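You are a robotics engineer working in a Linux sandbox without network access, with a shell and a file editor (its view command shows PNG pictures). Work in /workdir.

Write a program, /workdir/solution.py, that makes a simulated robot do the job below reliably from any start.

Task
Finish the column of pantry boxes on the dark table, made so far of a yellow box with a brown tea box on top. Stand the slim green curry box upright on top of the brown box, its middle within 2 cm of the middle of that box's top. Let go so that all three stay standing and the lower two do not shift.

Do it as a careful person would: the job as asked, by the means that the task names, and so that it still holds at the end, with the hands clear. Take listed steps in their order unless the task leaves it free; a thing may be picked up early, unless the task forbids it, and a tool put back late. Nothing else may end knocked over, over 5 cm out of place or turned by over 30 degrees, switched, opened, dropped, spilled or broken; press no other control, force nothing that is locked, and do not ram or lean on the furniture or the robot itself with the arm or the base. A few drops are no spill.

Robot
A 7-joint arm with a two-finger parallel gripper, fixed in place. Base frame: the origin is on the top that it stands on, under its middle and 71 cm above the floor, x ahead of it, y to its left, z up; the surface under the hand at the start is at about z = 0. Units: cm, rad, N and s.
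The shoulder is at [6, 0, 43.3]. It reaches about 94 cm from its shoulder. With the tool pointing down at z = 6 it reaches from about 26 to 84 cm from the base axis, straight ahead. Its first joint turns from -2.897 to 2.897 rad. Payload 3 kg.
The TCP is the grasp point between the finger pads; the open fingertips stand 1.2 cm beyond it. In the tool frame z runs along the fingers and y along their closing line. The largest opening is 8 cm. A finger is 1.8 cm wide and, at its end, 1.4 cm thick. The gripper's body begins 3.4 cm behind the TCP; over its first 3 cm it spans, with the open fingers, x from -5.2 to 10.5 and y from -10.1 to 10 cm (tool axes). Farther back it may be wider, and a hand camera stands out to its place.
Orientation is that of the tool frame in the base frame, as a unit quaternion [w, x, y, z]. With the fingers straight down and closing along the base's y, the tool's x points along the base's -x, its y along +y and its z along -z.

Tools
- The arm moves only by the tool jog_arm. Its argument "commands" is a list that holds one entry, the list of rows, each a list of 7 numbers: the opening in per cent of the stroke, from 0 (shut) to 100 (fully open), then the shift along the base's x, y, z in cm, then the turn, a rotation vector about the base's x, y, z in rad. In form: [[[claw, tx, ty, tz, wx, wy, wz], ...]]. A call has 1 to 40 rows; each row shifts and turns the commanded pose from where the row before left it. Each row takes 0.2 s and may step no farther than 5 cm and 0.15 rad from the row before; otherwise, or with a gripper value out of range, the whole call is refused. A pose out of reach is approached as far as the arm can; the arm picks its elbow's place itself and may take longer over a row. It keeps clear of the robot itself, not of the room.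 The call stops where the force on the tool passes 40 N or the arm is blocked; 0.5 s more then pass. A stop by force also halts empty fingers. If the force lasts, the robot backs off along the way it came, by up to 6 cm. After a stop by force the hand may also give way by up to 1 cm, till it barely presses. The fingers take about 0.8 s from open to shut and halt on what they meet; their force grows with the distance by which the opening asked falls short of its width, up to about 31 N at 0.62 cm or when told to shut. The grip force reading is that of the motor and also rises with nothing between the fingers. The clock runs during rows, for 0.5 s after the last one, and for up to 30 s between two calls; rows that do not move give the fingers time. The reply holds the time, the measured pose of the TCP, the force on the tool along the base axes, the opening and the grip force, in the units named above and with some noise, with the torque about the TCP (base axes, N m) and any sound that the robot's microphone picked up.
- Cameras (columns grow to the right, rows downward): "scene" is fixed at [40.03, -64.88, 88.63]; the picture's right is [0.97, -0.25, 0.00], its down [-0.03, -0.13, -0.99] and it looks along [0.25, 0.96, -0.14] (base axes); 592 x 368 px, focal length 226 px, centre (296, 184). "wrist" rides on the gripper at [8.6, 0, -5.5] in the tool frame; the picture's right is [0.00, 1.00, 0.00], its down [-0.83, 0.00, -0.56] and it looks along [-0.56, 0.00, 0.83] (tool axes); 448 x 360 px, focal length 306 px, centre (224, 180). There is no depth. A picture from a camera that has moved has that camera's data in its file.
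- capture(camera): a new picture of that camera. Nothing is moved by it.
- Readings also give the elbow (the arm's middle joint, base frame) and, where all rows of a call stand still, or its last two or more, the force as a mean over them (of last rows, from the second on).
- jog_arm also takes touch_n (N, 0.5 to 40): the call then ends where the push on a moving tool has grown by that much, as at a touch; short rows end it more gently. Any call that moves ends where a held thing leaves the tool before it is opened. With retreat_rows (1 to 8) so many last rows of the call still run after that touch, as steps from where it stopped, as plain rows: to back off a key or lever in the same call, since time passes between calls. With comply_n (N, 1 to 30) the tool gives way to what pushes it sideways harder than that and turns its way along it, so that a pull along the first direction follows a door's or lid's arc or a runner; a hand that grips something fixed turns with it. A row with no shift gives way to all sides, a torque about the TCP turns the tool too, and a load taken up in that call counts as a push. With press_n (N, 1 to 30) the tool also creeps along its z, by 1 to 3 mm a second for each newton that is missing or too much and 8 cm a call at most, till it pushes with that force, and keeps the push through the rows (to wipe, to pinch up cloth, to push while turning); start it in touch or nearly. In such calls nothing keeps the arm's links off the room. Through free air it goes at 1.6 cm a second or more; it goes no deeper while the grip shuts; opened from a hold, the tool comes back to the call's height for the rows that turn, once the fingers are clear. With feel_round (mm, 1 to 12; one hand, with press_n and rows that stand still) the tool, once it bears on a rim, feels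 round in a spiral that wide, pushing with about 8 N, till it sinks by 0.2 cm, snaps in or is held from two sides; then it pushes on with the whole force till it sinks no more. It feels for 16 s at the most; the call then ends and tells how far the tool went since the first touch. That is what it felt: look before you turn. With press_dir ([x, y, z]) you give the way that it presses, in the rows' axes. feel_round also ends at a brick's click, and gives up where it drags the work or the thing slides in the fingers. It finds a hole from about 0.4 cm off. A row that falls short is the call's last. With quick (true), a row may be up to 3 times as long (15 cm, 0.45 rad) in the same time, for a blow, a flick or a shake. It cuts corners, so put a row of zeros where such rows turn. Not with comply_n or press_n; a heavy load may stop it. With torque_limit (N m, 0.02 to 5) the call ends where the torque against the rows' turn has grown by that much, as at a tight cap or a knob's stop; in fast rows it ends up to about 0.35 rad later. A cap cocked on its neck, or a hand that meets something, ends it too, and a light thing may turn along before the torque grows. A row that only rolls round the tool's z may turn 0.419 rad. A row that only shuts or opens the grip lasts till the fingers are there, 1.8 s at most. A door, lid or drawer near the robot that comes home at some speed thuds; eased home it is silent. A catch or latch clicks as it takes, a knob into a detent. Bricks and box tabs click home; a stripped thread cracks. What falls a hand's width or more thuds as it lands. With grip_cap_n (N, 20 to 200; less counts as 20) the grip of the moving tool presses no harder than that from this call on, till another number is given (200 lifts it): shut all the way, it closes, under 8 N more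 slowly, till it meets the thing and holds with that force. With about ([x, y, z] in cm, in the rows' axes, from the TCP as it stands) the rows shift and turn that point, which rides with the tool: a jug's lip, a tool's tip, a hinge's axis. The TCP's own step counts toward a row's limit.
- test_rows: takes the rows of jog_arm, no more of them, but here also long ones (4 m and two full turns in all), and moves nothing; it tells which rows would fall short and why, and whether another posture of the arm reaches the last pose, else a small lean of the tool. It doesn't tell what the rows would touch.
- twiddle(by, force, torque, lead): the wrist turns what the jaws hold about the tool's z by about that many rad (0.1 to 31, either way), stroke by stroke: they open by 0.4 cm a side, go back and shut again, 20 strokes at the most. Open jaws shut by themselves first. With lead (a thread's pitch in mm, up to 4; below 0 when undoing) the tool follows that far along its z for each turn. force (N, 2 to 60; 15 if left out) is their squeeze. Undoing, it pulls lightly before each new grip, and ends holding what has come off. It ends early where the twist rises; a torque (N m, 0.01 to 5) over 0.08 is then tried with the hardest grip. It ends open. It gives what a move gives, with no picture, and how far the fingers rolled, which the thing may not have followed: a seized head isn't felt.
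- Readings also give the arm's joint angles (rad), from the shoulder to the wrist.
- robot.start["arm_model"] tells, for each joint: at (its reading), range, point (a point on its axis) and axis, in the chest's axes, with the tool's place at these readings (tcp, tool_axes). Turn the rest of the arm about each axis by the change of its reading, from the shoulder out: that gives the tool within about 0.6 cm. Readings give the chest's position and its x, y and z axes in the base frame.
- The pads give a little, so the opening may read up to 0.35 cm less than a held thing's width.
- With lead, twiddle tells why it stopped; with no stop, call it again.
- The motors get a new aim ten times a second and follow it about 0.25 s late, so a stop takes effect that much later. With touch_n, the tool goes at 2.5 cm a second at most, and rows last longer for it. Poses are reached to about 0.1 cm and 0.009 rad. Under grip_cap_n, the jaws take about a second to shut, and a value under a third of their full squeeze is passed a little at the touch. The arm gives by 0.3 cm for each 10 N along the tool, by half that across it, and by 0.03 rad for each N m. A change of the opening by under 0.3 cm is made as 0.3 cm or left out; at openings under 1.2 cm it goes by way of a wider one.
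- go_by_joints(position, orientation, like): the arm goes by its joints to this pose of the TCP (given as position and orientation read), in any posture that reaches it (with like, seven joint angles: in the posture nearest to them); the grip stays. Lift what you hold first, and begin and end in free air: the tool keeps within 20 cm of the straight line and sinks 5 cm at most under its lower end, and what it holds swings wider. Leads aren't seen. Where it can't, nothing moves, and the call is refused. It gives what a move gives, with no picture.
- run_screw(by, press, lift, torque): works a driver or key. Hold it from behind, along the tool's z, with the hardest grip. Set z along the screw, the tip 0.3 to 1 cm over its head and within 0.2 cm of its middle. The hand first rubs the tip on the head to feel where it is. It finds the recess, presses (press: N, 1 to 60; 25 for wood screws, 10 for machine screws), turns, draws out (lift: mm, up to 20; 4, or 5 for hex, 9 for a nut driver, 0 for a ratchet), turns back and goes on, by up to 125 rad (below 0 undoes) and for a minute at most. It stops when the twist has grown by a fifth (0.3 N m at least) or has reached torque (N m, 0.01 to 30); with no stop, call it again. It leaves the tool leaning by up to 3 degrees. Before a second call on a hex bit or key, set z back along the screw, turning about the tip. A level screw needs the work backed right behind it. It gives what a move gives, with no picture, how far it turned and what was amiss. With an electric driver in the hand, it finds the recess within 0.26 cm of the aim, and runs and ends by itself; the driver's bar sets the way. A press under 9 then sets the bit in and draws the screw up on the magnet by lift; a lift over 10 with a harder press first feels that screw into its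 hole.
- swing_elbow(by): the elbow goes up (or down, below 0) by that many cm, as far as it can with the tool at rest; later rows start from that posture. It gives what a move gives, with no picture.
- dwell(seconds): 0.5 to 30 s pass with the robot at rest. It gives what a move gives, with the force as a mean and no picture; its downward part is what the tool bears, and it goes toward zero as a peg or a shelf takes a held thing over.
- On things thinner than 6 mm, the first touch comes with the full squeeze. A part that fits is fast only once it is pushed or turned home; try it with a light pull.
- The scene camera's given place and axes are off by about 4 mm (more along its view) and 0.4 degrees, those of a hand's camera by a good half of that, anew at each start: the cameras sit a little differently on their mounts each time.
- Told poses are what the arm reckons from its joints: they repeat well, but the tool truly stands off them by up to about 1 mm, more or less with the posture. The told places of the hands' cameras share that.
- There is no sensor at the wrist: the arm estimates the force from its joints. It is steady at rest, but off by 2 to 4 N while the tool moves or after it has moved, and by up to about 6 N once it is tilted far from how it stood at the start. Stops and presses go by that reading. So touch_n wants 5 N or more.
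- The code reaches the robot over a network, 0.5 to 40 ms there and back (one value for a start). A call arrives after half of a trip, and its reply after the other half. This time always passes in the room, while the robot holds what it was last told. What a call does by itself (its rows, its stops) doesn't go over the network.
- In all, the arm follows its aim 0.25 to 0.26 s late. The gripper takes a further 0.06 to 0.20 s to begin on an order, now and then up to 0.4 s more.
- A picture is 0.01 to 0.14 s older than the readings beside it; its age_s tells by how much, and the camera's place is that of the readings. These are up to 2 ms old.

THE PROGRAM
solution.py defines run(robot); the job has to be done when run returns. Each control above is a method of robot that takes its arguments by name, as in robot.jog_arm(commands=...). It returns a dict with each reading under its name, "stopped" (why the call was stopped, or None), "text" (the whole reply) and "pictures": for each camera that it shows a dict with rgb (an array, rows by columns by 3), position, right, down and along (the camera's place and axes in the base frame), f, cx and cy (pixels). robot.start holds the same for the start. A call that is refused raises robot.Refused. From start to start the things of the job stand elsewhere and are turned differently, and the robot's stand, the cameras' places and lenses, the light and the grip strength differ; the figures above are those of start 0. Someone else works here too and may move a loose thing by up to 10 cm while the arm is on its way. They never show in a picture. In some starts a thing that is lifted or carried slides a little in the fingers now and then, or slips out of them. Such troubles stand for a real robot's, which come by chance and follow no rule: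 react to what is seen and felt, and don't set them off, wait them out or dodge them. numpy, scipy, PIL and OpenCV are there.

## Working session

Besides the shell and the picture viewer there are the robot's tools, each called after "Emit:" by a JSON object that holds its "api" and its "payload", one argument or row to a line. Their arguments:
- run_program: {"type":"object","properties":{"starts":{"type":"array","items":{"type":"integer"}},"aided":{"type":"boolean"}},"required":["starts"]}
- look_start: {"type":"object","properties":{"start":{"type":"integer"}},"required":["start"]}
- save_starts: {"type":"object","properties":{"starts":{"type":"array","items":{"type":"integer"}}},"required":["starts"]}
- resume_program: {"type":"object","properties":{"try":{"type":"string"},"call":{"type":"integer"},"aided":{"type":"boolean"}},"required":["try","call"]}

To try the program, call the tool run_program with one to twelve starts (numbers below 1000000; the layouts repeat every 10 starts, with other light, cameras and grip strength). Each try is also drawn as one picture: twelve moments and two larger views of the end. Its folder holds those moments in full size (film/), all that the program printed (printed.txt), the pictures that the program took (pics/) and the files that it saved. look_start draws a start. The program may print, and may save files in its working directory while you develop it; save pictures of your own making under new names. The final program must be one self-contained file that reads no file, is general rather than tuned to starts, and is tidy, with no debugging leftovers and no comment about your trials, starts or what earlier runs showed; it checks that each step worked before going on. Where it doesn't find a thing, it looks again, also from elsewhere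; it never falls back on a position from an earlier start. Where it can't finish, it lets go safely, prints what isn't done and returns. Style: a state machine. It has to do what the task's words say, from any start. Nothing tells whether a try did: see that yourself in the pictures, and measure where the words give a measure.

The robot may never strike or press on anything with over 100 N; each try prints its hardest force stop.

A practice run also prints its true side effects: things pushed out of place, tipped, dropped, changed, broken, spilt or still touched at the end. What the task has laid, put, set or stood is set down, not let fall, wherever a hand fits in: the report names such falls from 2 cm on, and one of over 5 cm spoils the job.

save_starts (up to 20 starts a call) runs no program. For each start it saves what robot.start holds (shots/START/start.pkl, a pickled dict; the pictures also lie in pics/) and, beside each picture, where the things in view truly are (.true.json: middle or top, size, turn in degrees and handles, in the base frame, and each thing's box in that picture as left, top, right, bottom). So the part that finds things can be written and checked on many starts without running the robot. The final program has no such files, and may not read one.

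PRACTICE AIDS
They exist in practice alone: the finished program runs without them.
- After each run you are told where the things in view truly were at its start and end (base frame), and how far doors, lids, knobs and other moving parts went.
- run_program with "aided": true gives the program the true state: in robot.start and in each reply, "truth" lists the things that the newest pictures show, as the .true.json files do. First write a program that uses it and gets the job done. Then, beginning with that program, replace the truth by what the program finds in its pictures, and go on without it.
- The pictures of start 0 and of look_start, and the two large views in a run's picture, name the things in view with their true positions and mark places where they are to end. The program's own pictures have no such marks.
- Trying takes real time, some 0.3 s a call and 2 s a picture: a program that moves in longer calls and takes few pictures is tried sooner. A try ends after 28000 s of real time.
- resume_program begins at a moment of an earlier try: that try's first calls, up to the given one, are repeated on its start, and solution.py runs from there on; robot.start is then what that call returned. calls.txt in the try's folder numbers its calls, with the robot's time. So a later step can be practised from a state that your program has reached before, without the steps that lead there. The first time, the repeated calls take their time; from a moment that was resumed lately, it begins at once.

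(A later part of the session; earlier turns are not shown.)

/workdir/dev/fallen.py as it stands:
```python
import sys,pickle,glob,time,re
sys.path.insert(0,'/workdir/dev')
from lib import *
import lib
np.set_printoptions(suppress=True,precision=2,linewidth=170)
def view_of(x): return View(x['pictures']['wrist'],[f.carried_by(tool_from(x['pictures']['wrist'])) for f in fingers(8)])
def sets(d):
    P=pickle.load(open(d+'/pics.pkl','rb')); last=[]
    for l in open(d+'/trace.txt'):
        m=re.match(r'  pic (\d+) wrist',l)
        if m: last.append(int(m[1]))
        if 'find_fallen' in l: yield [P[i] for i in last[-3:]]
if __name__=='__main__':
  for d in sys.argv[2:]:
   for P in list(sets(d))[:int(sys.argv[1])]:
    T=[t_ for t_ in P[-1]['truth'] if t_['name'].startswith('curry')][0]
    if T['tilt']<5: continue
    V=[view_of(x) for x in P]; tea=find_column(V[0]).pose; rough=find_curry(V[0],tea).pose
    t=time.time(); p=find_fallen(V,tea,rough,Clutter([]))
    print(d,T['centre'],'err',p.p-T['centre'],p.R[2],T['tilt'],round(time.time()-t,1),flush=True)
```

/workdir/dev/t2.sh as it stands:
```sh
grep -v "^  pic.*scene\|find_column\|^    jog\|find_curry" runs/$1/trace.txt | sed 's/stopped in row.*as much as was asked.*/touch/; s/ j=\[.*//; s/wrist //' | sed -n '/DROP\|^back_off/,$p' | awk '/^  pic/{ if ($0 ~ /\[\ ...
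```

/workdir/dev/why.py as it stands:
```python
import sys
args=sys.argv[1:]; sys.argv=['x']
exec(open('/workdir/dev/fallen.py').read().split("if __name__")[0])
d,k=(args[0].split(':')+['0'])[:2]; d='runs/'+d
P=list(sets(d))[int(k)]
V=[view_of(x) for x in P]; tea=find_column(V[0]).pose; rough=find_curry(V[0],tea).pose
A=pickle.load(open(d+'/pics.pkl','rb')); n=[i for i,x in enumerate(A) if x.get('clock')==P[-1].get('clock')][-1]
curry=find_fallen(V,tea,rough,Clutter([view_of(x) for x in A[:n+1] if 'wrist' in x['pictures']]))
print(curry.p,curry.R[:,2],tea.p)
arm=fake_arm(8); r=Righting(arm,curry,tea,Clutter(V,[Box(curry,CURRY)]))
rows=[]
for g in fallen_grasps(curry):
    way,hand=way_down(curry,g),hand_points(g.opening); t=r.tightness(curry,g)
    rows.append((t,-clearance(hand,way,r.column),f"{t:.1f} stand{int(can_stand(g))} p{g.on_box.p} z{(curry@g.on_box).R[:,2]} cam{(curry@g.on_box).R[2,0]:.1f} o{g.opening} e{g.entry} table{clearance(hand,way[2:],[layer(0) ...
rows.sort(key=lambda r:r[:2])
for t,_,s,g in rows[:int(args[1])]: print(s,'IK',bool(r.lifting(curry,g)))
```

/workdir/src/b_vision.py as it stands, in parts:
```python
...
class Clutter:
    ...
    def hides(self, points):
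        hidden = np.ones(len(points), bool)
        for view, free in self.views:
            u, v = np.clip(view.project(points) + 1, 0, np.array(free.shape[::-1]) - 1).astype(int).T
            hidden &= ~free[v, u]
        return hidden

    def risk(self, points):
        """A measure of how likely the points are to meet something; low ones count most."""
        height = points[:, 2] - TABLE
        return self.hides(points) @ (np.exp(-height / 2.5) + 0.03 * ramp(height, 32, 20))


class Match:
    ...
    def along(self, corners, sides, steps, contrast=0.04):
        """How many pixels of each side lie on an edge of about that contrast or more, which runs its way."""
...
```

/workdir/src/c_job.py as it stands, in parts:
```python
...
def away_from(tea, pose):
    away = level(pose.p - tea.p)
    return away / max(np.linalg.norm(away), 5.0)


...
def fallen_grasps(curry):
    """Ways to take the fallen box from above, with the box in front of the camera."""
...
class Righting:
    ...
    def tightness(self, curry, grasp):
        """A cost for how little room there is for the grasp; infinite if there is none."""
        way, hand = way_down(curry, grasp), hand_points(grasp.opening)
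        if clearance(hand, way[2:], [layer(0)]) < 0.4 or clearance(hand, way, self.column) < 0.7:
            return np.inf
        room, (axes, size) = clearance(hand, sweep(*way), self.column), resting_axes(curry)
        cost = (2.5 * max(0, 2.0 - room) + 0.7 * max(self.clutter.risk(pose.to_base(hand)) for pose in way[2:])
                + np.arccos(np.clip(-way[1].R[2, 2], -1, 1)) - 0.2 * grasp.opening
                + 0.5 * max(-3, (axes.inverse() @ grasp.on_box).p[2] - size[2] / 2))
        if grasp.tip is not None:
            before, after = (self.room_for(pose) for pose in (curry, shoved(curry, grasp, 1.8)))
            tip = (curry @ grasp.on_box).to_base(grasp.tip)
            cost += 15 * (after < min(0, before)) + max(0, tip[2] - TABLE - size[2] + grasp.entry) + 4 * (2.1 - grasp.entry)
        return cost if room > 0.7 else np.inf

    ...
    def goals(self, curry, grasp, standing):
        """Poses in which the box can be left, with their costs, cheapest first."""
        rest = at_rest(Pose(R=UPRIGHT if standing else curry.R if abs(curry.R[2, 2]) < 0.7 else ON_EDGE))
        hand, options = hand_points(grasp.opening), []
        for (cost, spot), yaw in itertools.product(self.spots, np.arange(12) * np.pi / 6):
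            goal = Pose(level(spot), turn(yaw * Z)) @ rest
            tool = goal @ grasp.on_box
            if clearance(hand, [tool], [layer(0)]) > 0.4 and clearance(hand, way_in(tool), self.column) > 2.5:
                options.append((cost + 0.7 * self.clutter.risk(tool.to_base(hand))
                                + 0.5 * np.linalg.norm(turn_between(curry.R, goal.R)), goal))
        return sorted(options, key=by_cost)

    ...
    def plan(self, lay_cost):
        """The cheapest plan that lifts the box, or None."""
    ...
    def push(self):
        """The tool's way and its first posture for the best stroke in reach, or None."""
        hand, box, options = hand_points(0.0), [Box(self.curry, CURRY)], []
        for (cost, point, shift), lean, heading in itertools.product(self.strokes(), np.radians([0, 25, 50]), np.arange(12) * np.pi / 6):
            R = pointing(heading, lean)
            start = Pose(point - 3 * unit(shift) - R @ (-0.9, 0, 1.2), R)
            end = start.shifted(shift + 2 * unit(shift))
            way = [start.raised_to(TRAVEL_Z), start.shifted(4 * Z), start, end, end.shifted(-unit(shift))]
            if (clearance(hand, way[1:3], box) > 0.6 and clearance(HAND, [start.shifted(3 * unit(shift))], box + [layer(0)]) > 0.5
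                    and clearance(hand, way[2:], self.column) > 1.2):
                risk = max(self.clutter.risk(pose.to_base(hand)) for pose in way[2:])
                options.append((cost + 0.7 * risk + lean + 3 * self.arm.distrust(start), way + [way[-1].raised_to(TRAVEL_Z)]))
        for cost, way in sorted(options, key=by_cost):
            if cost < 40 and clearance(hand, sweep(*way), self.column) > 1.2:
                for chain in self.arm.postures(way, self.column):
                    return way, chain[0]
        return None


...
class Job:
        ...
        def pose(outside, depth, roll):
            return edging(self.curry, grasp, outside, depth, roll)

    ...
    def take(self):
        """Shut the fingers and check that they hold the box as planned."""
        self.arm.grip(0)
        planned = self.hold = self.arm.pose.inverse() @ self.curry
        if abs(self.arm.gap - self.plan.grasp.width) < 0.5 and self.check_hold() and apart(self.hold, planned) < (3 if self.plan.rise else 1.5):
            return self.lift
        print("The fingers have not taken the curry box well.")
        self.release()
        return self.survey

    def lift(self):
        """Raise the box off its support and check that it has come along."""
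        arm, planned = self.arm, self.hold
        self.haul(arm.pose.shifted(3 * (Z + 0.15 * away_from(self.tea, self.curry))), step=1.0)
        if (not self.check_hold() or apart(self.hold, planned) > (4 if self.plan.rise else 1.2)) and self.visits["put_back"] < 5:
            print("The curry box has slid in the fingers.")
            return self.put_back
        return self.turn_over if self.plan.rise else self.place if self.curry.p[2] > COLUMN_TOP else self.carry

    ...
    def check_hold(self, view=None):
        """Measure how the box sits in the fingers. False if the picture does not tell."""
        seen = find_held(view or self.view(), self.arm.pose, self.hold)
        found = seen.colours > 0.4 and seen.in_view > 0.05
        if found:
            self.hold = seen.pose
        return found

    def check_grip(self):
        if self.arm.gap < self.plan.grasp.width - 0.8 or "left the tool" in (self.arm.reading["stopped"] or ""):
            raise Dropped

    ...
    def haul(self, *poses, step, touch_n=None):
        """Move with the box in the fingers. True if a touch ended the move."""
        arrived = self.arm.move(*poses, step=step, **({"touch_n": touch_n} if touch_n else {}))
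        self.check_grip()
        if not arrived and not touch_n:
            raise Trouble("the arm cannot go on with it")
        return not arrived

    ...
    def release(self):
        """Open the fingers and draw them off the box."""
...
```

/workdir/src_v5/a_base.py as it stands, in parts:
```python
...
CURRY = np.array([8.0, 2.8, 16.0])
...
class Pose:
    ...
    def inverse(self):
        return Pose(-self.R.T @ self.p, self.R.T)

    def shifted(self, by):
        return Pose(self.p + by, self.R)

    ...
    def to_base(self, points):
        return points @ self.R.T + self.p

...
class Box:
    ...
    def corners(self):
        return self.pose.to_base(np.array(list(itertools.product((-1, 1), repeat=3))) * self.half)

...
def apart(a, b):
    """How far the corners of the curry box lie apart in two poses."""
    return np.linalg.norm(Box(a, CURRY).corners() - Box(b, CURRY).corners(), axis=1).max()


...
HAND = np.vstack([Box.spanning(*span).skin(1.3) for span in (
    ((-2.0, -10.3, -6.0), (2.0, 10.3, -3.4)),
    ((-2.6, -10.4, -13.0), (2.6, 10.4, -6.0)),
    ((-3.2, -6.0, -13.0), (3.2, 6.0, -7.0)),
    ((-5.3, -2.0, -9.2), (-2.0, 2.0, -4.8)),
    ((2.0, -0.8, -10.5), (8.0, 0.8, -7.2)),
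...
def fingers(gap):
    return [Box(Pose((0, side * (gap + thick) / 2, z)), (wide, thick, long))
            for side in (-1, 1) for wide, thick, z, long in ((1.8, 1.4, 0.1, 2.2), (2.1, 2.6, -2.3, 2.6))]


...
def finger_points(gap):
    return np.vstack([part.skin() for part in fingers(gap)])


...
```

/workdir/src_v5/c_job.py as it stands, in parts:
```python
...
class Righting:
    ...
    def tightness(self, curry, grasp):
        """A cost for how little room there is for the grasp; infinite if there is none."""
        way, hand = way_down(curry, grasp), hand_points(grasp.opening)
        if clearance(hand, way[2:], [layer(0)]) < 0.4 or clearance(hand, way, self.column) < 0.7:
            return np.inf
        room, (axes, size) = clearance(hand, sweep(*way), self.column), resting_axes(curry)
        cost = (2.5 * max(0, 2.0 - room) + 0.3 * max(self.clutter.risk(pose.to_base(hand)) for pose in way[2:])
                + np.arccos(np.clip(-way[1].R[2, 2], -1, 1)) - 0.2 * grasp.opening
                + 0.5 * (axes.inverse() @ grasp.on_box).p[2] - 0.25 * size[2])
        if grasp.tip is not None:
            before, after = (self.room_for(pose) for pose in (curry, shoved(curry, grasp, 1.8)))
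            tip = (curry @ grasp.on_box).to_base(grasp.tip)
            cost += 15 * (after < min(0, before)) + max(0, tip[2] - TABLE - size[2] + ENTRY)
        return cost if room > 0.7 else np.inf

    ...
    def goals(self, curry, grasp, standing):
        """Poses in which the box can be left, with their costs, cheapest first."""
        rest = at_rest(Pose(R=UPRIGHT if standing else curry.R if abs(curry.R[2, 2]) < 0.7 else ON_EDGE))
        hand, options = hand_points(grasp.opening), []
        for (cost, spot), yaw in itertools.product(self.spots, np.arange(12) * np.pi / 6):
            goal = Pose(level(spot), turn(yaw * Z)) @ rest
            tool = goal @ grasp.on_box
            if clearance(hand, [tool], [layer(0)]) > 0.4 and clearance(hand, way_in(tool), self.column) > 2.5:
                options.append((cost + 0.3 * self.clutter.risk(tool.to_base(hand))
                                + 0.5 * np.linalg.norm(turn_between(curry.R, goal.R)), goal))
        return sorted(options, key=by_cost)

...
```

```bash
cd /workdir && python dev/why.py 066_start122 400 | awk '$0 ~ /-6|-7/' | cut -c1-150 | head -24; sh dev/t2.sh 066_start122 250 | head
```

```text
8.4 stand0 p[ 0.   -0.69 -6.24] z[-0.01  0.26 -0.97] cam0.3 o8.0 e2.1 table0.7 col15.0 sweep15.0 risk14.4 IK False
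9.4 stand0 p[ 0.   -0.69 -6.24] z[-0.01  0.26 -0.97] cam0.3 o8.0 e2.1 table0.7 col15.0 sweep15.0 risk15.8 IK False
10.3 stand0 p[ 0.   -0.79 -6.62] z[-0.03  0.5  -0.87] cam0.5 o8.0 e2.1 table0.7 col6.3 sweep6.3 risk16.7 IK False
10.3 stand0 p[ 0.   -0.79 -6.62] z[-0.03  0.5  -0.87] cam0.5 o8.0 e2.1 table0.7 col6.3 sweep6.3 risk16.7 IK False
10.3 stand0 p[ 0.   -1.19 -6.24] z[-0.01  0.26 -0.97] cam0.3 o8.0 e1.6 table1.2 col15.1 sweep15.1 risk13.9 IK False
10.4 stand0 p[ 0.   -0.69 -7.36] z[ 0.01 -0.26 -0.97] cam0.3 o8.0 e2.1 table0.7 col15.8 sweep15.8 risk17.3 IK False
10.5 stand0 p[ 0.   -0.79 -6.98] z[ 0.03 -0.5  -0.87] cam0.5 o8.0 e2.1 table0.7 col18.6 sweep18.6 risk17.0 IK False
11.6 stand0 p[ 0.   -0.69 -6.24] z[-0.01  0.26 -0.97] cam-0.3 o8.0 e2.1 table0.7 col11.9 sweep11.9 risk18.9 IK False
11.6 stand0 p[ 0.   -1.19 -6.24] z[-0.01  0.26 -0.97] cam0.3 o8.0 e1.6 table1.2 col15.1 sweep15.1 risk15.8 IK False
11.9 stand0 p[ 0.   -1.29 -6.98] z[ 0.03 -0.5  -0.87] cam0.5 o8.0 e1.6 table1.2 col18.6 sweep18.6 risk15.8 IK False
12.0 stand0 p[ 0.   -1.29 -6.62] z[-0.03  0.5  -0.87] cam0.5 o8.0 e1.6 table1.2 col6.5 sweep6.5 risk15.9 IK False
12.0 stand0 p[ 0.   -0.79 -6.98] z[ 0.03 -0.5  -0.87] cam0.5 o8.0 e2.1 table0.7 col18.8 sweep18.8 risk19.2 IK False
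12.0 stand0 p[ 0.   -0.69 -7.36] z[ 0.01 -0.26 -0.97] cam0.3 o8.0 e2.1 table0.7 col16.0 sweep16.0 risk19.6 IK False
12.2 stand0 p[ 0.   -1.19 -7.36] z[ 0.01 -0.26 -0.97] cam0.3 o8.0 e1.6 table1.2 col15.8 sweep15.8 risk16.6 IK False
12.6 stand0 p[ 0.   -1.29 -6.62] z[-0.03  0.5  -0.87] cam0.5 o8.0 e1.6 table1.2 col6.5 sweep6.5 risk16.7 IK False
13.0 stand0 p[ 0.   -0.69 -6.24] z[-0.01  0.26 -0.97] cam-0.3 o8.0 e2.1 table0.7 col11.9 sweep11.9 risk20.9 IK False
13.5 stand0 p[ 0.   -0.79 -6.62] z[-0.03  0.5  -0.87] cam-0.5 o8.0 e2.1 table0.7 col6.3 sweep6.3 risk21.2 IK False
13.6 stand0 p[ 0.   -1.19 -6.24] z[-0.01  0.26 -0.97] cam-0.3 o8.0 e1.6 table1.2 col11.9 sweep11.9 risk18.6 IK False
13.8 stand0 p[ 0.   -0.79 -6.62] z[-0.03  0.5  -0.87] cam-0.5 o8.0 e2.1 table0.7 col6.3 sweep6.3 risk21.7 IK True
14.3 stand0 p[ 0.   -1.29 -6.98] z[ 0.03 -0.5  -0.87] cam0.5 o8.0 e1.6 table1.2 col18.8 sweep18.8 risk19.2 IK False
14.3 stand0 p[ 0.   -1.19 -7.36] z[ 0.01 -0.26 -0.97] cam0.3 o8.0 e1.6 table1.2 col16.0 sweep16.0 risk19.6 IK False
15.2 stand0 p[ 0.   -1.29 -6.62] z[-0.03  0.5  -0.87] cam-0.5 o8.0 e1.6 table1.2 col6.5 sweep6.5 risk20.5 IK False
15.2 stand0 p[ 0.   -1.19 -6.24] z[-0.01  0.26 -0.97] cam-0.3 o8.0 e1.6 table1.2 col11.9 sweep11.9 risk20.9 IK False
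16.0 stand0 p[ 0.   -1.29 -6.62] z[-0.03  0.5  -0.87] cam-0.5 o8.0 e1.6 table1.2 col6.5 sweep6.5 risk21.7 IK True
 DROP at 4 of 25 5.4
back_off t=27.7 tcp=[24.75 75.9 23.53] gap=4.49
survey t=30.7 tcp=[24.76 75.86 35.92] gap=7.99
 pic 7 ['[29.0, 86.8, 1.4] yaw-177.0 tilt90']
 find_fallen [29.67 85.84 1.4 ] top[-0.05 1. -0. ] front[-0. -0. -1.]
approach t=43.5 tcp=[23.6 70.42 48.97] gap=7.99
 PLAN None
let_go t=43.5 tcp=[23.6 70.42 48.97] gap=7.99
```

```bash
cd /workdir && cat > dev/riskmap.py <<'EOF'
import sys
A_=sys.argv[1:]; ims=[]
for a in A_:
    sys.argv=['x',a]
    exec(open('/workdir/dev/why.py').read().split("rows=[]")[0])
    xs,ys=np.arange(-15,50,0.25),np.arange(25,105,0.25); G=np.stack(np.meshgrid(xs,ys),-1).reshape(-1,2)
    H=np.zeros(len(G))
    for z in np.arange(0.5,12,0.5): H=np.where(r.clutter.hides(np.c_[G,np.full(len(G),z)]),z,H)
    im=cv2.applyColorMap(np.uint8(H.reshape(len(ys),len(xs))*21),cv2.COLORMAP_JET)
    for b in [Box(curry,CURRY)]+r.column:
        cv2.polylines(im,[cv2.convexHull(np.int32((b.corners()[:,:2]-(-15,25))*4))],True,(255,255,255))
    ims.append(cv2.resize(im[::-1],None,fx=1.3,fy=1.3))
    for g in fallen_grasps(curry):
        if g.entry==2.1 and g.tip[1]>0 and abs(g.on_box.p[2])>6 and abs(g.on_box.R[2,2])<0.6 and g.on_box.R[2,2]*g.on_box.p[2]<0:
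            t=curry@g.on_box; h=t.to_base(HAND); hid=r.clutter.hides(h)
            print('  ',g.on_box.p,t.R[:,2],round(t.R[2,0],1),'hand',r.clutter.risk(h).round(1),'fingers',r.clutter.risk(t.to_base(finger_points(8.0))).round(1),'n',hid.sum(),'lowest',h[hid,2].min().round(1) if hid.any() else None)
cv2.imwrite('/tmp/m.png',np.hstack(ims))
EOF
python dev/riskmap.py 071_start148:2 071_start151:2 066_start122 071_start150:1
```

```text
[18.96 62.13  1.4 ] [-0.91 -0.42 -0.  ] [29.75 49.57 21.  ]
   [ 0.    0.79 -6.62] [-0.45 -0.21 -0.87] -0.5 hand 0.4 fingers 0.0 n 16 lowest 20.3
   [ 0.    0.69 -6.24] [-0.24 -0.11 -0.97] -0.3 hand 0.0 fingers 0.0 n 0 lowest None
   [0.   0.69 6.24] [ 0.24  0.11 -0.97] 0.3 hand 6.7 fingers 2.4 n 134 lowest 4.9
   [0.   0.79 6.62] [ 0.45  0.21 -0.87] 0.5 hand 13.4 fingers 5.7 n 209 lowest 3.7
   [0.   0.79 6.62] [ 0.45  0.21 -0.87] -0.5 hand 30.4 fingers 5.7 n 284 lowest 1.1
   [0.   0.69 6.24] [ 0.24  0.11 -0.97] -0.3 hand 12.4 fingers 2.4 n 181 lowest 4.3
   [-0.    0.69 -6.24] [-0.24 -0.11 -0.97] 0.3 hand 0.0 fingers 0.0 n 0 lowest None
   [-0.    0.79 -6.62] [-0.45 -0.21 -0.87] 0.5 hand 0.3 fingers 0.0 n 15 lowest 20.2
[22.06 69.41  1.4 ] [-0.96 -0.29  0.  ] [30.19 50.   21.  ]
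   [ 0.   -0.79 -6.62] [-0.48 -0.14 -0.87] -0.5 hand 12.4 fingers 0.0 n 95 lowest 1.1
   [ 0.   -0.69 -6.24] [-0.25 -0.07 -0.97] -0.3 hand 2.5 fingers 0.0 n 21 lowest 4.3
   [ 0.   -0.69  6.24] [ 0.25  0.07 -0.97] 0.3 hand 11.8 fingers 0.2 n 219 lowest 4.9
   [ 0.   -0.79  6.62] [ 0.48  0.14 -0.87] 0.5 hand 19.8 fingers 0.3 n 301 lowest 3.7
   [-0.   -0.79  6.62] [ 0.48  0.14 -0.87] -0.5 hand 17.5 fingers 0.3 n 256 lowest 2.3
   [-0.   -0.69  6.24] [ 0.25  0.07 -0.97] -0.3 hand 10.3 fingers 0.2 n 177 lowest 4.9
   [ 0.   -0.69 -6.24] [-0.25 -0.07 -0.97] 0.3 hand 0.0 fingers 0.0 n 0 lowest None
   [ 0.   -0.79 -6.62] [-0.48 -0.14 -0.87] 0.5 hand 2.2 fingers 0.0 n 77 lowest 11.4
[28.93 86.03  1.4 ] [-0.05  1.   -0.  ] [30.   50.06 21.  ]
   [ 0.   -0.79 -6.62] [-0.03  0.5  -0.87] -0.5 hand 16.3 fingers 0.8 n 336 lowest 4.1
   [ 0.   -0.69 -6.24] [-0.01  0.26 -0.97] -0.3 hand 15.0 fingers 2.1 n 358 lowest 4.9
   [ 0.   -0.69  6.24] [ 0.01 -0.26 -0.97] 0.3 hand 9.9 fingers 5.2 n 232 lowest 4.9
   [ 0.   -0.79  6.62] [ 0.03 -0.5  -0.87] 0.5 hand 9.7 fingers 3.2 n 199 lowest 4.1
   [-0.   -0.79  6.62] [ 0.03 -0.5  -0.87] -0.5 hand 7.0 fingers 3.2 n 121 lowest 4.1
   [-0.   -0.69  6.24] [ 0.01 -0.26 -0.97] -0.3 hand 7.0 fingers 5.2 n 143 lowest 4.9
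   [ 0.   -0.69 -6.24] [-0.01  0.26 -0.97] 0.3 hand 11.0 fingers 2.1 n 235 lowest 4.9
   [ 0.   -0.79 -6.62] [-0.03  0.5  -0.87] 0.5 hand 12.6 fingers 0.8 n 226 lowest 4.1
[16.02 70.61  1.4 ] [-0.96  0.28  0.  ] [24.77 49.74 21.  ]
   [ 0.   -0.79 -6.62] [-0.48  0.14 -0.87] -0.5 hand 10.4 fingers 0.0 n 92 lowest 1.1
   [ 0.   -0.69 -6.24] [-0.25  0.07 -0.97] -0.3 hand 1.6 fingers 0.0 n 14 lowest 4.3
   [ 0.   -0.69  6.24] [ 0.25 -0.07 -0.97] 0.3 hand 14.0 fingers 0.5 n 227 lowest 4.9
   [ 0.   -0.79  6.62] [ 0.48 -0.14 -0.87] 0.5 hand 28.8 fingers 2.3 n 393 lowest 3.7
   [-0.   -0.79  6.62] [ 0.48 -0.14 -0.87] -0.5 hand 43.4 fingers 2.3 n 482 lowest 1.1
   [-0.   -0.69  6.24] [ 0.25 -0.07 -0.97] -0.3 hand 19.2 fingers 0.5 n 305 lowest 4.3
   [ 0.   -0.69 -6.24] [-0.25  0.07 -0.97] 0.3 hand 0.0 fingers 0.0 n 0 lowest None
   [ 0.   -0.79 -6.62] [-0.48  0.14 -0.87] 0.5 hand 1.4 fingers 0.0 n 53 lowest 10.1
```

View /tmp/m.png

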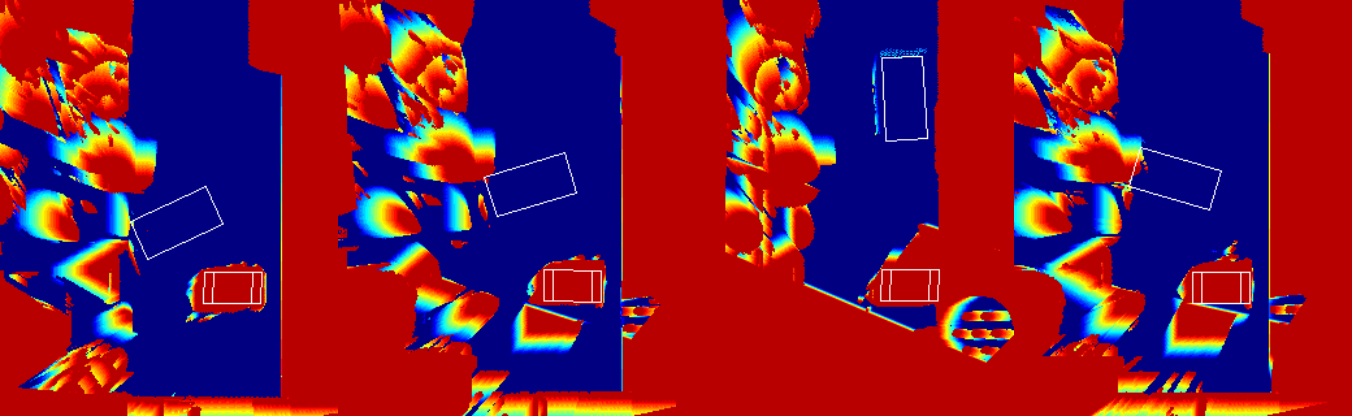

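```bash
cd /workdir && python - <<'EOF'
s=open('src/c_job.py').read()
s=s.replace("0.7 * max(self.clutter.risk","0.3 * max(self.clutter.risk").replace("cost + 0.7 * self.clutter.risk","cost + 0.3 * self.clutter.risk").replace("cost + 0.7 * risk","cost + 0.3 * risk")
old=s[s.index("        planned = self.hold = self.arm.pose.inverse() @ self.curry"):s.index('        return self.turn_over if self.plan.rise')]
new='''        self.hold = self.arm.pose.inverse() @ self.curry
        if abs(self.arm.gap - self.plan.grasp.width) < 0.5 and self.hold_is_firm(1.5):
            return self.lift
        print("The fingers have not taken the curry box well.")
        self.release()
        return self.survey

    def lift(self):
        """Raise the box off its support and check that it has come along."""
        self.haul(self.arm.pose.shifted(3 * (Z + 0.15 * away_from(self.tea, self.curry))), step=1.0)
        if not self.hold_is_firm(1.2) and self.visits["put_back"] < 5:
            print("The curry box has slid in the fingers.")
            return self.put_back
'''
s=s.replace(old,new)
s=s.replace('''    def check_grip(self):''','''    def hold_is_firm(self, play):
        """Whether the box sits in the fingers as was thought. One that had fallen may sag more, or be hidden by dishes."""
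        before, seen = self.hold, self.check_hold()
        return apart(self.hold, before) < 4 if self.plan.rise else seen and apart(self.hold, before) < play

    def check_grip(self):''')
open('src/c_job.py','w').write(s)
EOF
python dev/replan.py 066_start122 | sed 's/array//g' | cut -c1-200; sh mk.sh; cat runs/071_start153/calls.txt | cut -c1-100 | sed -n 14,26p;  grep -n "" runs/071_start130/calls.txt | awk '{print}' | cut -c1-90 | sed -n '108,135p'
```

```text
066_start122 [29.0, 86.8, 1.4] 90 err [-0.07 -0.77  0.  ] top [-0.05  1.   -0.  ] front [ 0. -0. -1.]
    NONE; push None 32s
14 23.3 s jog_arm
15 23.3 s capture
16 25.4 s jog_arm
17 25.5 s capture
18 28.1 s jog_arm
19 29.2 s jog_arm
20 30.5 s jog_arm
21 32.4 s jog_arm
22 32.4 s capture
23 34.9 s go_by_joints
24 36.2 s go_by_joints
25 37.1 s jog_arm
26 37.2 s capture
108:108 215.1 s jog_arm
109:109 215.1 s capture
110:110 217.2 s jog_arm
111:111 219.1 s jog_arm
112:112 221.8 s jog_arm
113:113 221.8 s capture
114:114 224.3 s go_by_joints
115:115 225.8 s go_by_joints
116:116 226.8 s jog_arm
117:117 226.8 s capture
118:118 229.5 s go_by_joints
119:119 230.4 s jog_arm
120:120 230.4 s capture
121:121 234.1 s go_by_joints
122:122 236.0 s go_by_joints
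123:123 237.0 s jog_arm
124:124 237.0 s capture
125:125 239.9 s go_by_joints
126:126 240.8 s jog_arm
127:127 240.8 s capture
128:128 242.7 s go_by_joints
129:129 244.4 s go_by_joints
130:130 245.3 s jog_arm
131:131 245.4 s capture
132:132 254.3 s go_by_joints
133:133 256.1 s jog_arm
134:134 268.6 s jog_arm
135:135 273.3 s jog_arm
```

```bash
cd /workdir; ls; wc -l src/*.py dev/*.py; cat mk.sh; cat src/a_base.py
```

```text
dev
mk.sh
pics
runs
shots
solution.py
src
src_v1
src_v2
src_v3
src_v4
src_v5
start0
   363 src/a_base.py
   320 src/b_vision.py
   704 src/c_job.py
    70 dev/aided_job.py
    50 dev/arm.py
    13 dev/cap.py
    21 dev/close.py
    39 dev/col.py
    18 dev/cover.py
    20 dev/data.py
    20 dev/drop.py
    27 dev/ev1.py
    36 dev/ev2.py
    25 dev/ev3.py
    11 dev/ev4.py
    10 dev/ev5.py
    17 dev/ev6.py
    23 dev/evheld.py
    14 dev/evheld2.py
     7 dev/exp.py
     9 dev/explib.py
    20 dev/faces.py
    20 dev/fallen.py
    21 dev/hand.py
    20 dev/lib.py
    18 dev/links.py
    23 dev/mkheld.py
    11 dev/mont.py
    11 dev/montage.py
   233 dev/motion.py
    13 dev/over.py
     7 dev/plan.py
    19 dev/replan.py
    17 dev/riskmap.py
    35 dev/route.py
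    16 dev/show.py
     9 dev/showheld.py
    14 dev/slips.py
     6 dev/stop.py
     8 dev/sum.py
    12 dev/t.py
    57 dev/trace.py
   133 dev/vision.py
    16 dev/why.py
     8 dev/why2.py
    10 dev/why3.py
  2574 total
cd /workdir; cat src/[abc]_*.py dev/trace.py > solution.py; python -m pyflakes solution.py 2>/dev/null; python -c "import ast;ast.parse(open('solution.py').read())"
"""Stand the green curry box upright on the brown tea box that tops the column.

The three boxes are found by fitting models of them to the camera pictures. A state machine
(class Job) picks the curry box up, sets it down by touch and checks the outcome of each step.
Lengths are in cm and angles in rad; poses are in the base frame unless said otherwise.
"""
import functools
import itertools
from collections import Counter, namedtuple

import cv2
import numpy as np
from scipy.spatial.transform import Rotation

X, Y, Z = np.eye(3)

# Width, thickness and height of the boxes, and the levels they stand on.
CURRY = np.array([8.0, 2.8, 16.0])
TEA = np.array([7.5, 6.0, 12.0])
BARLEY = np.array([11.0, 6.0, 15.0])
TABLE = 0.0
COLUMN_TOP = TABLE + BARLEY[2] + TEA[2]
DISHES = 6.0    # height allowed for small things on the table

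DOWN = np.diag([-1.0, 1.0, -1.0])
STROKE = 8.0
CAMERA_AT = np.array([8.6, 0.0, -5.5])
CAMERA_LEAN = np.radians(34.0)
CAMERA_ALONG = np.array([-np.sin(CAMERA_LEAN), 0.0, np.cos(CAMERA_LEAN)])


class Trouble(Exception):
    """The job cannot be finished."""


class Dropped(Exception):
    """The curry box is no longer between the fingers."""


# ---------------------------------------------------------------- geometry

def turn(vector):
    """The rotation matrix of a rotation vector, or of each of several."""
    return cv2.Rodrigues(vector)[0] if vector.ndim == 1 else Rotation.from_rotvec(vector).as_matrix()


def turn_between(a, b):
    return cv2.Rodrigues(b @ a.T)[0].ravel()


def unit(v):
    return v / max(np.linalg.norm(v), 1e-9)


def level(v):
    return v * (1, 1, 0)


class Pose:
    """A position p and a rotation matrix R."""

    def __init__(self, p=(0, 0, 0), R=np.eye(3)):
        self.p, self.R = np.array(p, float), np.array(R, float)

    def __matmul__(self, other):
        return Pose(self.p + self.R @ other.p, self.R @ other.R)

    def inverse(self):
        return Pose(-self.R.T @ self.p, self.R.T)

    def shifted(self, by):
        return Pose(self.p + by, self.R)

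    def backed(self, by):
        return self.shifted(-by * self.R[:, 2])

    def raised_to(self, z):
        return self.shifted(max(0, z - self.p[2]) * Z)

    def turned(self, spin, about):
        return Pose(about + turn(spin) @ (self.p - about), turn(spin) @ self.R)

    def toward(self, other, share):
        return Pose(self.p + share * (other.p - self.p), turn(share * turn_between(self.R, other.R)) @ self.R)

    def to_base(self, points):
        return points @ self.R.T + self.p

    def to_local(self, points):
        return (points - self.p) @ self.R


def sweep(*poses):
    """Poses at close intervals along the straight ways from each pose to the next."""
    steps = [poses[0]]
    for a, b in zip(poses, poses[1:]):
        n = int(1 + np.linalg.norm(b.p - a.p) / 2 + np.linalg.norm(turn_between(a.R, b.R)) / 0.15)
        steps += [a.toward(b, k / n) for k in range(1, n + 1)]
    return steps


class Box:
    def __init__(self, pose, size):
        self.pose, self.half = pose, np.array(size, float) / 2

    @staticmethod
    def spanning(low, high):
        return Box(Pose(np.add(low, high) / 2), np.subtract(high, low))

    def carried_by(self, frame):
        return Box(frame @ self.pose, 2 * self.half)

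    def corners(self):
        return self.pose.to_base(np.array(list(itertools.product((-1, 1), repeat=3))) * self.half)

    def skin(self, step=1.0):
        axes = [np.linspace(-h, h, int(np.ceil(2 * h / step)) + 1) for h in self.half]
        grid = np.stack(np.meshgrid(*axes), -1).reshape(-1, 3)
        return self.pose.to_base(grid[np.isclose(np.abs(grid), self.half).any(1)])

    def distance(self, points):
        out = np.abs(self.pose.R.T @ points.T - (self.pose.p @ self.pose.R)[:, None]) - self.half[:, None]
        return np.sqrt(np.square(np.maximum(out, 0)).sum(0)) + np.minimum(out.max(0), 0)


def clearance(points, poses, obstacles):
    """Least distance from the obstacles of points that ride with the tool through these poses."""
    return min((box.carried_by(pose.inverse()).distance(points).min() for pose in poses for box in obstacles), default=np.inf)


def apart(a, b):
    """How far the corners of the curry box lie apart in two poses."""
    return np.linalg.norm(Box(a, CURRY).corners() - Box(b, CURRY).corners(), axis=1).max()


def lowest(curry):
    return Box(curry, CURRY).corners()[:, 2].min()


def resting_axes(curry):
    """Axes on the curry box, z through its uppermost face and x along that face; and its size along them."""
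    up = np.argmax(np.abs(curry.R[2]))
    across, along = sorted((k for k in range(3) if k != up), key=lambda k: CURRY[k])
    x, z = np.eye(3)[along], np.eye(3)[up] * np.sign(curry.R[2, up])
    return Pose(R=np.c_[x, np.cross(z, x), z]), CURRY[[along, across, up]]


def at_rest(curry):
    """The nearest pose in which the curry box has a face on the table."""
    axes, size = resting_axes(curry)
    x = curry.R @ axes.R[:, 0]
    return Pose(level(curry.p) + Z * (TABLE + size[2] / 2), turn(Z * np.arctan2(x[1], x[0])) @ axes.R.T)


def layer(height):
    """Everything up to that height over the table."""
    return Box.spanning((-300, -300, -100), (300, 300, TABLE + height))


# ---------------------------------------------------------------- the arm

# Points on the outside of the gripper's body, its camera and the last link, in the tool frame.
HAND = np.vstack([Box.spanning(*span).skin(1.3) for span in (
    ((-2.0, -10.3, -6.0), (2.0, 10.3, -3.4)),
    ((-2.6, -10.4, -13.0), (2.6, 10.4, -6.0)),
    ((-3.2, -6.0, -13.0), (3.2, 6.0, -7.0)),
    ((-5.3, -2.0, -9.2), (-2.0, 2.0, -4.8)),
    ((2.0, -0.8, -10.5), (8.0, 0.8, -7.2)),
    ((7.6, -1.6, -9.2), (11.4, 1.6, -5.3)),
    ((-3.5, -9.2, -16.3), (3.5, 0.0, -11.5)))]
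    + [[4.4 * np.cos(a), 4.4 * np.sin(a), z] for a in np.arange(0, 6.28, 0.3) for z in np.arange(-11.3, -28, -2)])

# Points on a finger pad, as seen along the closing line.
PAD = Box.spanning((-0.9, 0, -1.0), (0.9, 0, 1.2)).skin(0.2)

# Balls round the elbow and forearm: how far back from the wrist, how far out along its hinge, and radius.
FOREARM = np.array([(38, 0, 9.0), (30, 0, 6.5), (23, 0, 6.2), (17, 4.5, 5.0), (12, 7, 4.5), (6, 8.5, 4.5),
                    (0, 8, 5.2), (0, 4, 5.2), (0, -0.5, 5.2)])

# The robot's own mast, and postures that lead the forearm out from behind it.
MAST = Box.spanning((-19.5, 14, 0), (-13, 21, 110))
ROUND_THE_MAST = np.array([[0.51, -1.38, 1.14, 2.33, 0.83, 1.47, 1.76],
                           [1.40, -0.86, 0.74, 1.86, 0.48, 2.02, 1.74],
                           [1.97, -1.10, 0.37, 1.57, 0.55, 1.91, 1.61],
                           [1.22, -0.56, -0.06, 0.85, 0.55, 1.68, 1.43],
                           [0.90, -0.10, 0.20, 1.80, 0.03, 1.45, 1.10]])


def fingers(gap):
    return [Box(Pose((0, side * (gap + thick) / 2, z)), (wide, thick, long))
            for side in (-1, 1) for wide, thick, z, long in ((1.8, 1.4, 0.1, 2.2), (2.1, 2.6, -2.3, 2.6))]


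@functools.cache
def finger_points(gap):
    return np.vstack([part.skin() for part in fingers(gap)])


@functools.cache
def hand_points(gap):
    return np.vstack([HAND, finger_points(gap)])


def pointing(heading, lean=0.0):
    """Fingers down, leant about their closing line with the camera going up, then turned about the vertical."""
    return turn(heading * Z) @ turn(lean * Y) @ DOWN


def lookout(target, distance, heading, slant):
    """The tool pose from which the wrist camera looks at the target, slanted that much from straight down."""
    R = pointing(heading, CAMERA_LEAN - slant)
    return Pose(target - R @ (CAMERA_AT + distance * CAMERA_ALONG), R)


class Arm:
    def __init__(self, robot):
        self.robot, self.reading = robot, robot.start
        self.claw, self.aim = 100.0, self.pose
        self.margin = 1.5   # room that plans leave round the forearm
        self.failed = []    # tool poses of grasps that did not come off
        model, chest = robot.start["arm_model"], np.array(robot.start["chest position"])
        self.zero, self.limits = np.array(model["at"]), np.array(model["range"])
        self.points = np.array(model["point"]) + chest
        self.axes = np.array([unit(np.array(axis)) for axis in model["axis"]])
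        self.twists = np.zeros((7, 4, 4))
        self.twists[:, :3, :3] = np.cross(np.eye(3), self.axes[:, None])
        self.twists[:, :3, 3] = np.cross(self.points, self.axes)
        self.tool = Pose(model["tcp"] + chest, Rotation.from_matrix(np.transpose(model["tool_axes"])).as_matrix())

    @property
    def pose(self):
        w, x, y, z = self.reading["orientation"]
        return Pose(self.reading["position"], Rotation.from_quat([x, y, z, w]).as_matrix())

    @property
    def joints(self):
        return np.array(self.reading["joint angles"])

    @property
    def gap(self):
        return self.reading["finger_gap"]

    def distrust(self, tool):
        """A cost for each grasp like this one that has failed."""
        return 2.0 * sum(np.linalg.norm(tool.p - other.p) < 1.5 and np.linalg.norm(turn_between(tool.R, other.R)) < 0.2
                         for other in self.failed)

    def forward(self, joints):
        """The tool pose, and a point and an axis for each joint."""
        angles = (joints - self.zero)[:, None, None]
        moves = np.eye(4) + np.sin(angles) * self.twists + (1 - np.cos(angles)) * self.twists @ self.twists
        moves = np.array(list(itertools.accumulate(moves, np.matmul)))
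        p, R = moves[:, :3, 3], moves[:, :3, :3]
        return Pose(p[-1], R[-1]) @ self.tool, p + (R @ self.points[..., None])[..., 0], (R @ self.axes[..., None])[..., 0]

    def posture(self, pose, seed, spare=0.15):
        """Joint angles near the seed that reach the pose with that much of their ranges to spare, or None."""
        low, high = self.limits[:, 0] + spare, self.limits[:, 1] - spare
        low[3] = 0.45 + spare
        joints, misses = np.clip(seed, low, high), [np.inf] * 5
        while len(misses) < 55:
            tool, points, axes = self.forward(joints)
            error = np.concatenate([(pose.p - tool.p) / 30, turn_between(tool.R, pose.R)])
            misses.append(np.linalg.norm(error))
            if misses[-1] < 3e-3:
                return joints
            if misses[-1] > 0.9 * misses[-6]:
                break
            J = np.vstack([np.cross(axes, tool.p - points).T / 30, axes.T])
            room = np.clip(np.minimum(joints - low, high - joints) / 0.5, 0.05, 1) * (1, 1, 0.3, 1, 1, 1, 1)
            step = room * (J.T @ np.linalg.solve((J * room) @ J.T + 1e-3 * np.eye(6), error))
            joints = np.clip(joints + step * min(1, 0.3 / np.abs(step).max()), low, high)
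        return None

    def postures(self, poses, obstacles):
        """Chains of elbow-up postures through the poses, with the forearm clear of the obstacles."""
        if any(np.linalg.norm(pose.backed(21).p - self.points[0]) > 79 for pose in poses):
            return
        azimuth = np.arctan2(poses[0].p[1], poses[0].p[0])
        roll = azimuth - np.arctan2(poses[0].R[1, 1], poses[0].R[0, 1]) + np.pi / 2
        rolls = sorted(roll + 2 * np.pi * np.arange(-1, 2), key=lambda a: abs(a - self.limits[6].mean()))[:2]
        for swivel, wrist in itertools.product((0.0, -0.9, 0.9), rolls):
            chain = [np.array([azimuth - 0.8 * swivel, 0.4, swivel, 1.7, 0.0, 1.2, wrist])]
            for pose in poses:
                joints = self.posture(pose, chain[-1])
                if joints is None or self.forearm_room(joints, obstacles) < self.margin:
                    break
                # Where the wrist is nearly straight, a small move of the tool spins the forearm round.
                if abs(joints[5]) < 0.3 or len(chain) > 1 and (joints[5] * chain[-1][5] < 0 or abs(joints[4] - chain[-1][4]) > 1):
                    break
                chain.append(joints)
            else:
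                yield chain[1:]

    def keeps_clear(self, poses, obstacles):
        """Whether the forearm can be expected to stay off the obstacles from the present posture on."""
        joints = self.joints
        for pose in sweep(self.pose, *poses):
            joints = self.posture(pose, joints, 0.03)
            if joints is None or self.forearm_room(joints, obstacles) < 0.6:
                self.margin += 1.0
                return False
        return True

    def forearm_room(self, joints, obstacles):
        tool, points, axes = self.forward(joints)
        balls = np.vstack([points[5] - FOREARM[:, :1] * axes[4] + FOREARM[:, 1:2] * axes[5],
                           (points[5] + tool.backed(21).p) / 2])
        radii = np.r_[FOREARM[:, 2], 5.2]
        return min((box.distance(balls) - radii).min() for box in [MAST, layer(DISHES), *obstacles])

    def swing_is_clear(self, start, end, load, obstacles):
        """Whether the forearm and the points on the tool stay off the obstacles from one posture to another."""
        way = np.linspace(start, end, int(3 + (np.abs(end - start) * (35, 35, 25, 25, 12, 12, 5)).max()))
        return all(clearance(load, [self.forward(joints)[0]], obstacles) > 2.0
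                   and self.forearm_room(joints, obstacles) > 1.0 for joints in way)

    def rows(self, here, poses, step):
        rows = []
        for pose in poses:
            shift, spin = pose.p - here.p, turn_between(here.R, pose.R)
            n = int(np.ceil(max(0.5, np.linalg.norm(shift) / step, np.linalg.norm(spin) / min(0.14, step / 25))))
            rows += [[self.claw, *(shift / n).tolist(), *(spin / n).tolist()]] * n
            here = pose
        return rows

    def jog(self, rows, **options):
        """True if all rows ran."""
        for first in range(0, len(rows), 40):
            self.reading = self.robot.jog_arm(commands=[rows[first:first + 40]], **options)
            if self.reading["stopped"] or "out of reach" in self.reading["text"]:
                return False
        return True

    def move(self, *poses, step=3.0, pressing=False, **options):
        """Go straight through the poses, step cm to a row, and come to rest. True if nothing stopped it.

        A tool that is pressing on something falls short of its aim, so its way is reckoned from that aim.
        """
        arrived = self.jog(self.rows(self.aim if pressing else self.pose, poses + poses[-1:], step), **options)
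        self.aim = poses[-1] if arrived else self.pose
        return arrived

    def grip(self, gap):
        self.claw = float(np.clip(100 * gap / STROKE, 0, 100))
        self.jog([[self.claw, 0, 0, 0, 0, 0, 0]] * 2)

    def swing_to(self, joints):
        """Go by the joints, in stages short enough for the way to be known."""
        start = self.joints
        n = int(np.ceil((np.abs(joints - start) / (0.5, 0.5, 0.5, 0.5, 0.5, 0.5, 1.2)).max()))
        for k in range(1, n + 1):
            like = start + (joints - start) * k / n
            tool = self.forward(like)[0]
            x, y, z, w = Rotation.from_matrix(tool.R).as_quat().tolist()
            try:
                self.reading = self.robot.go_by_joints(position=tool.p.tolist(), orientation=[w, x, y, z],
                                                       like=like.tolist())
            except self.robot.Refused:
                return False
            if self.reading["stopped"]:
                return False
        return True
```

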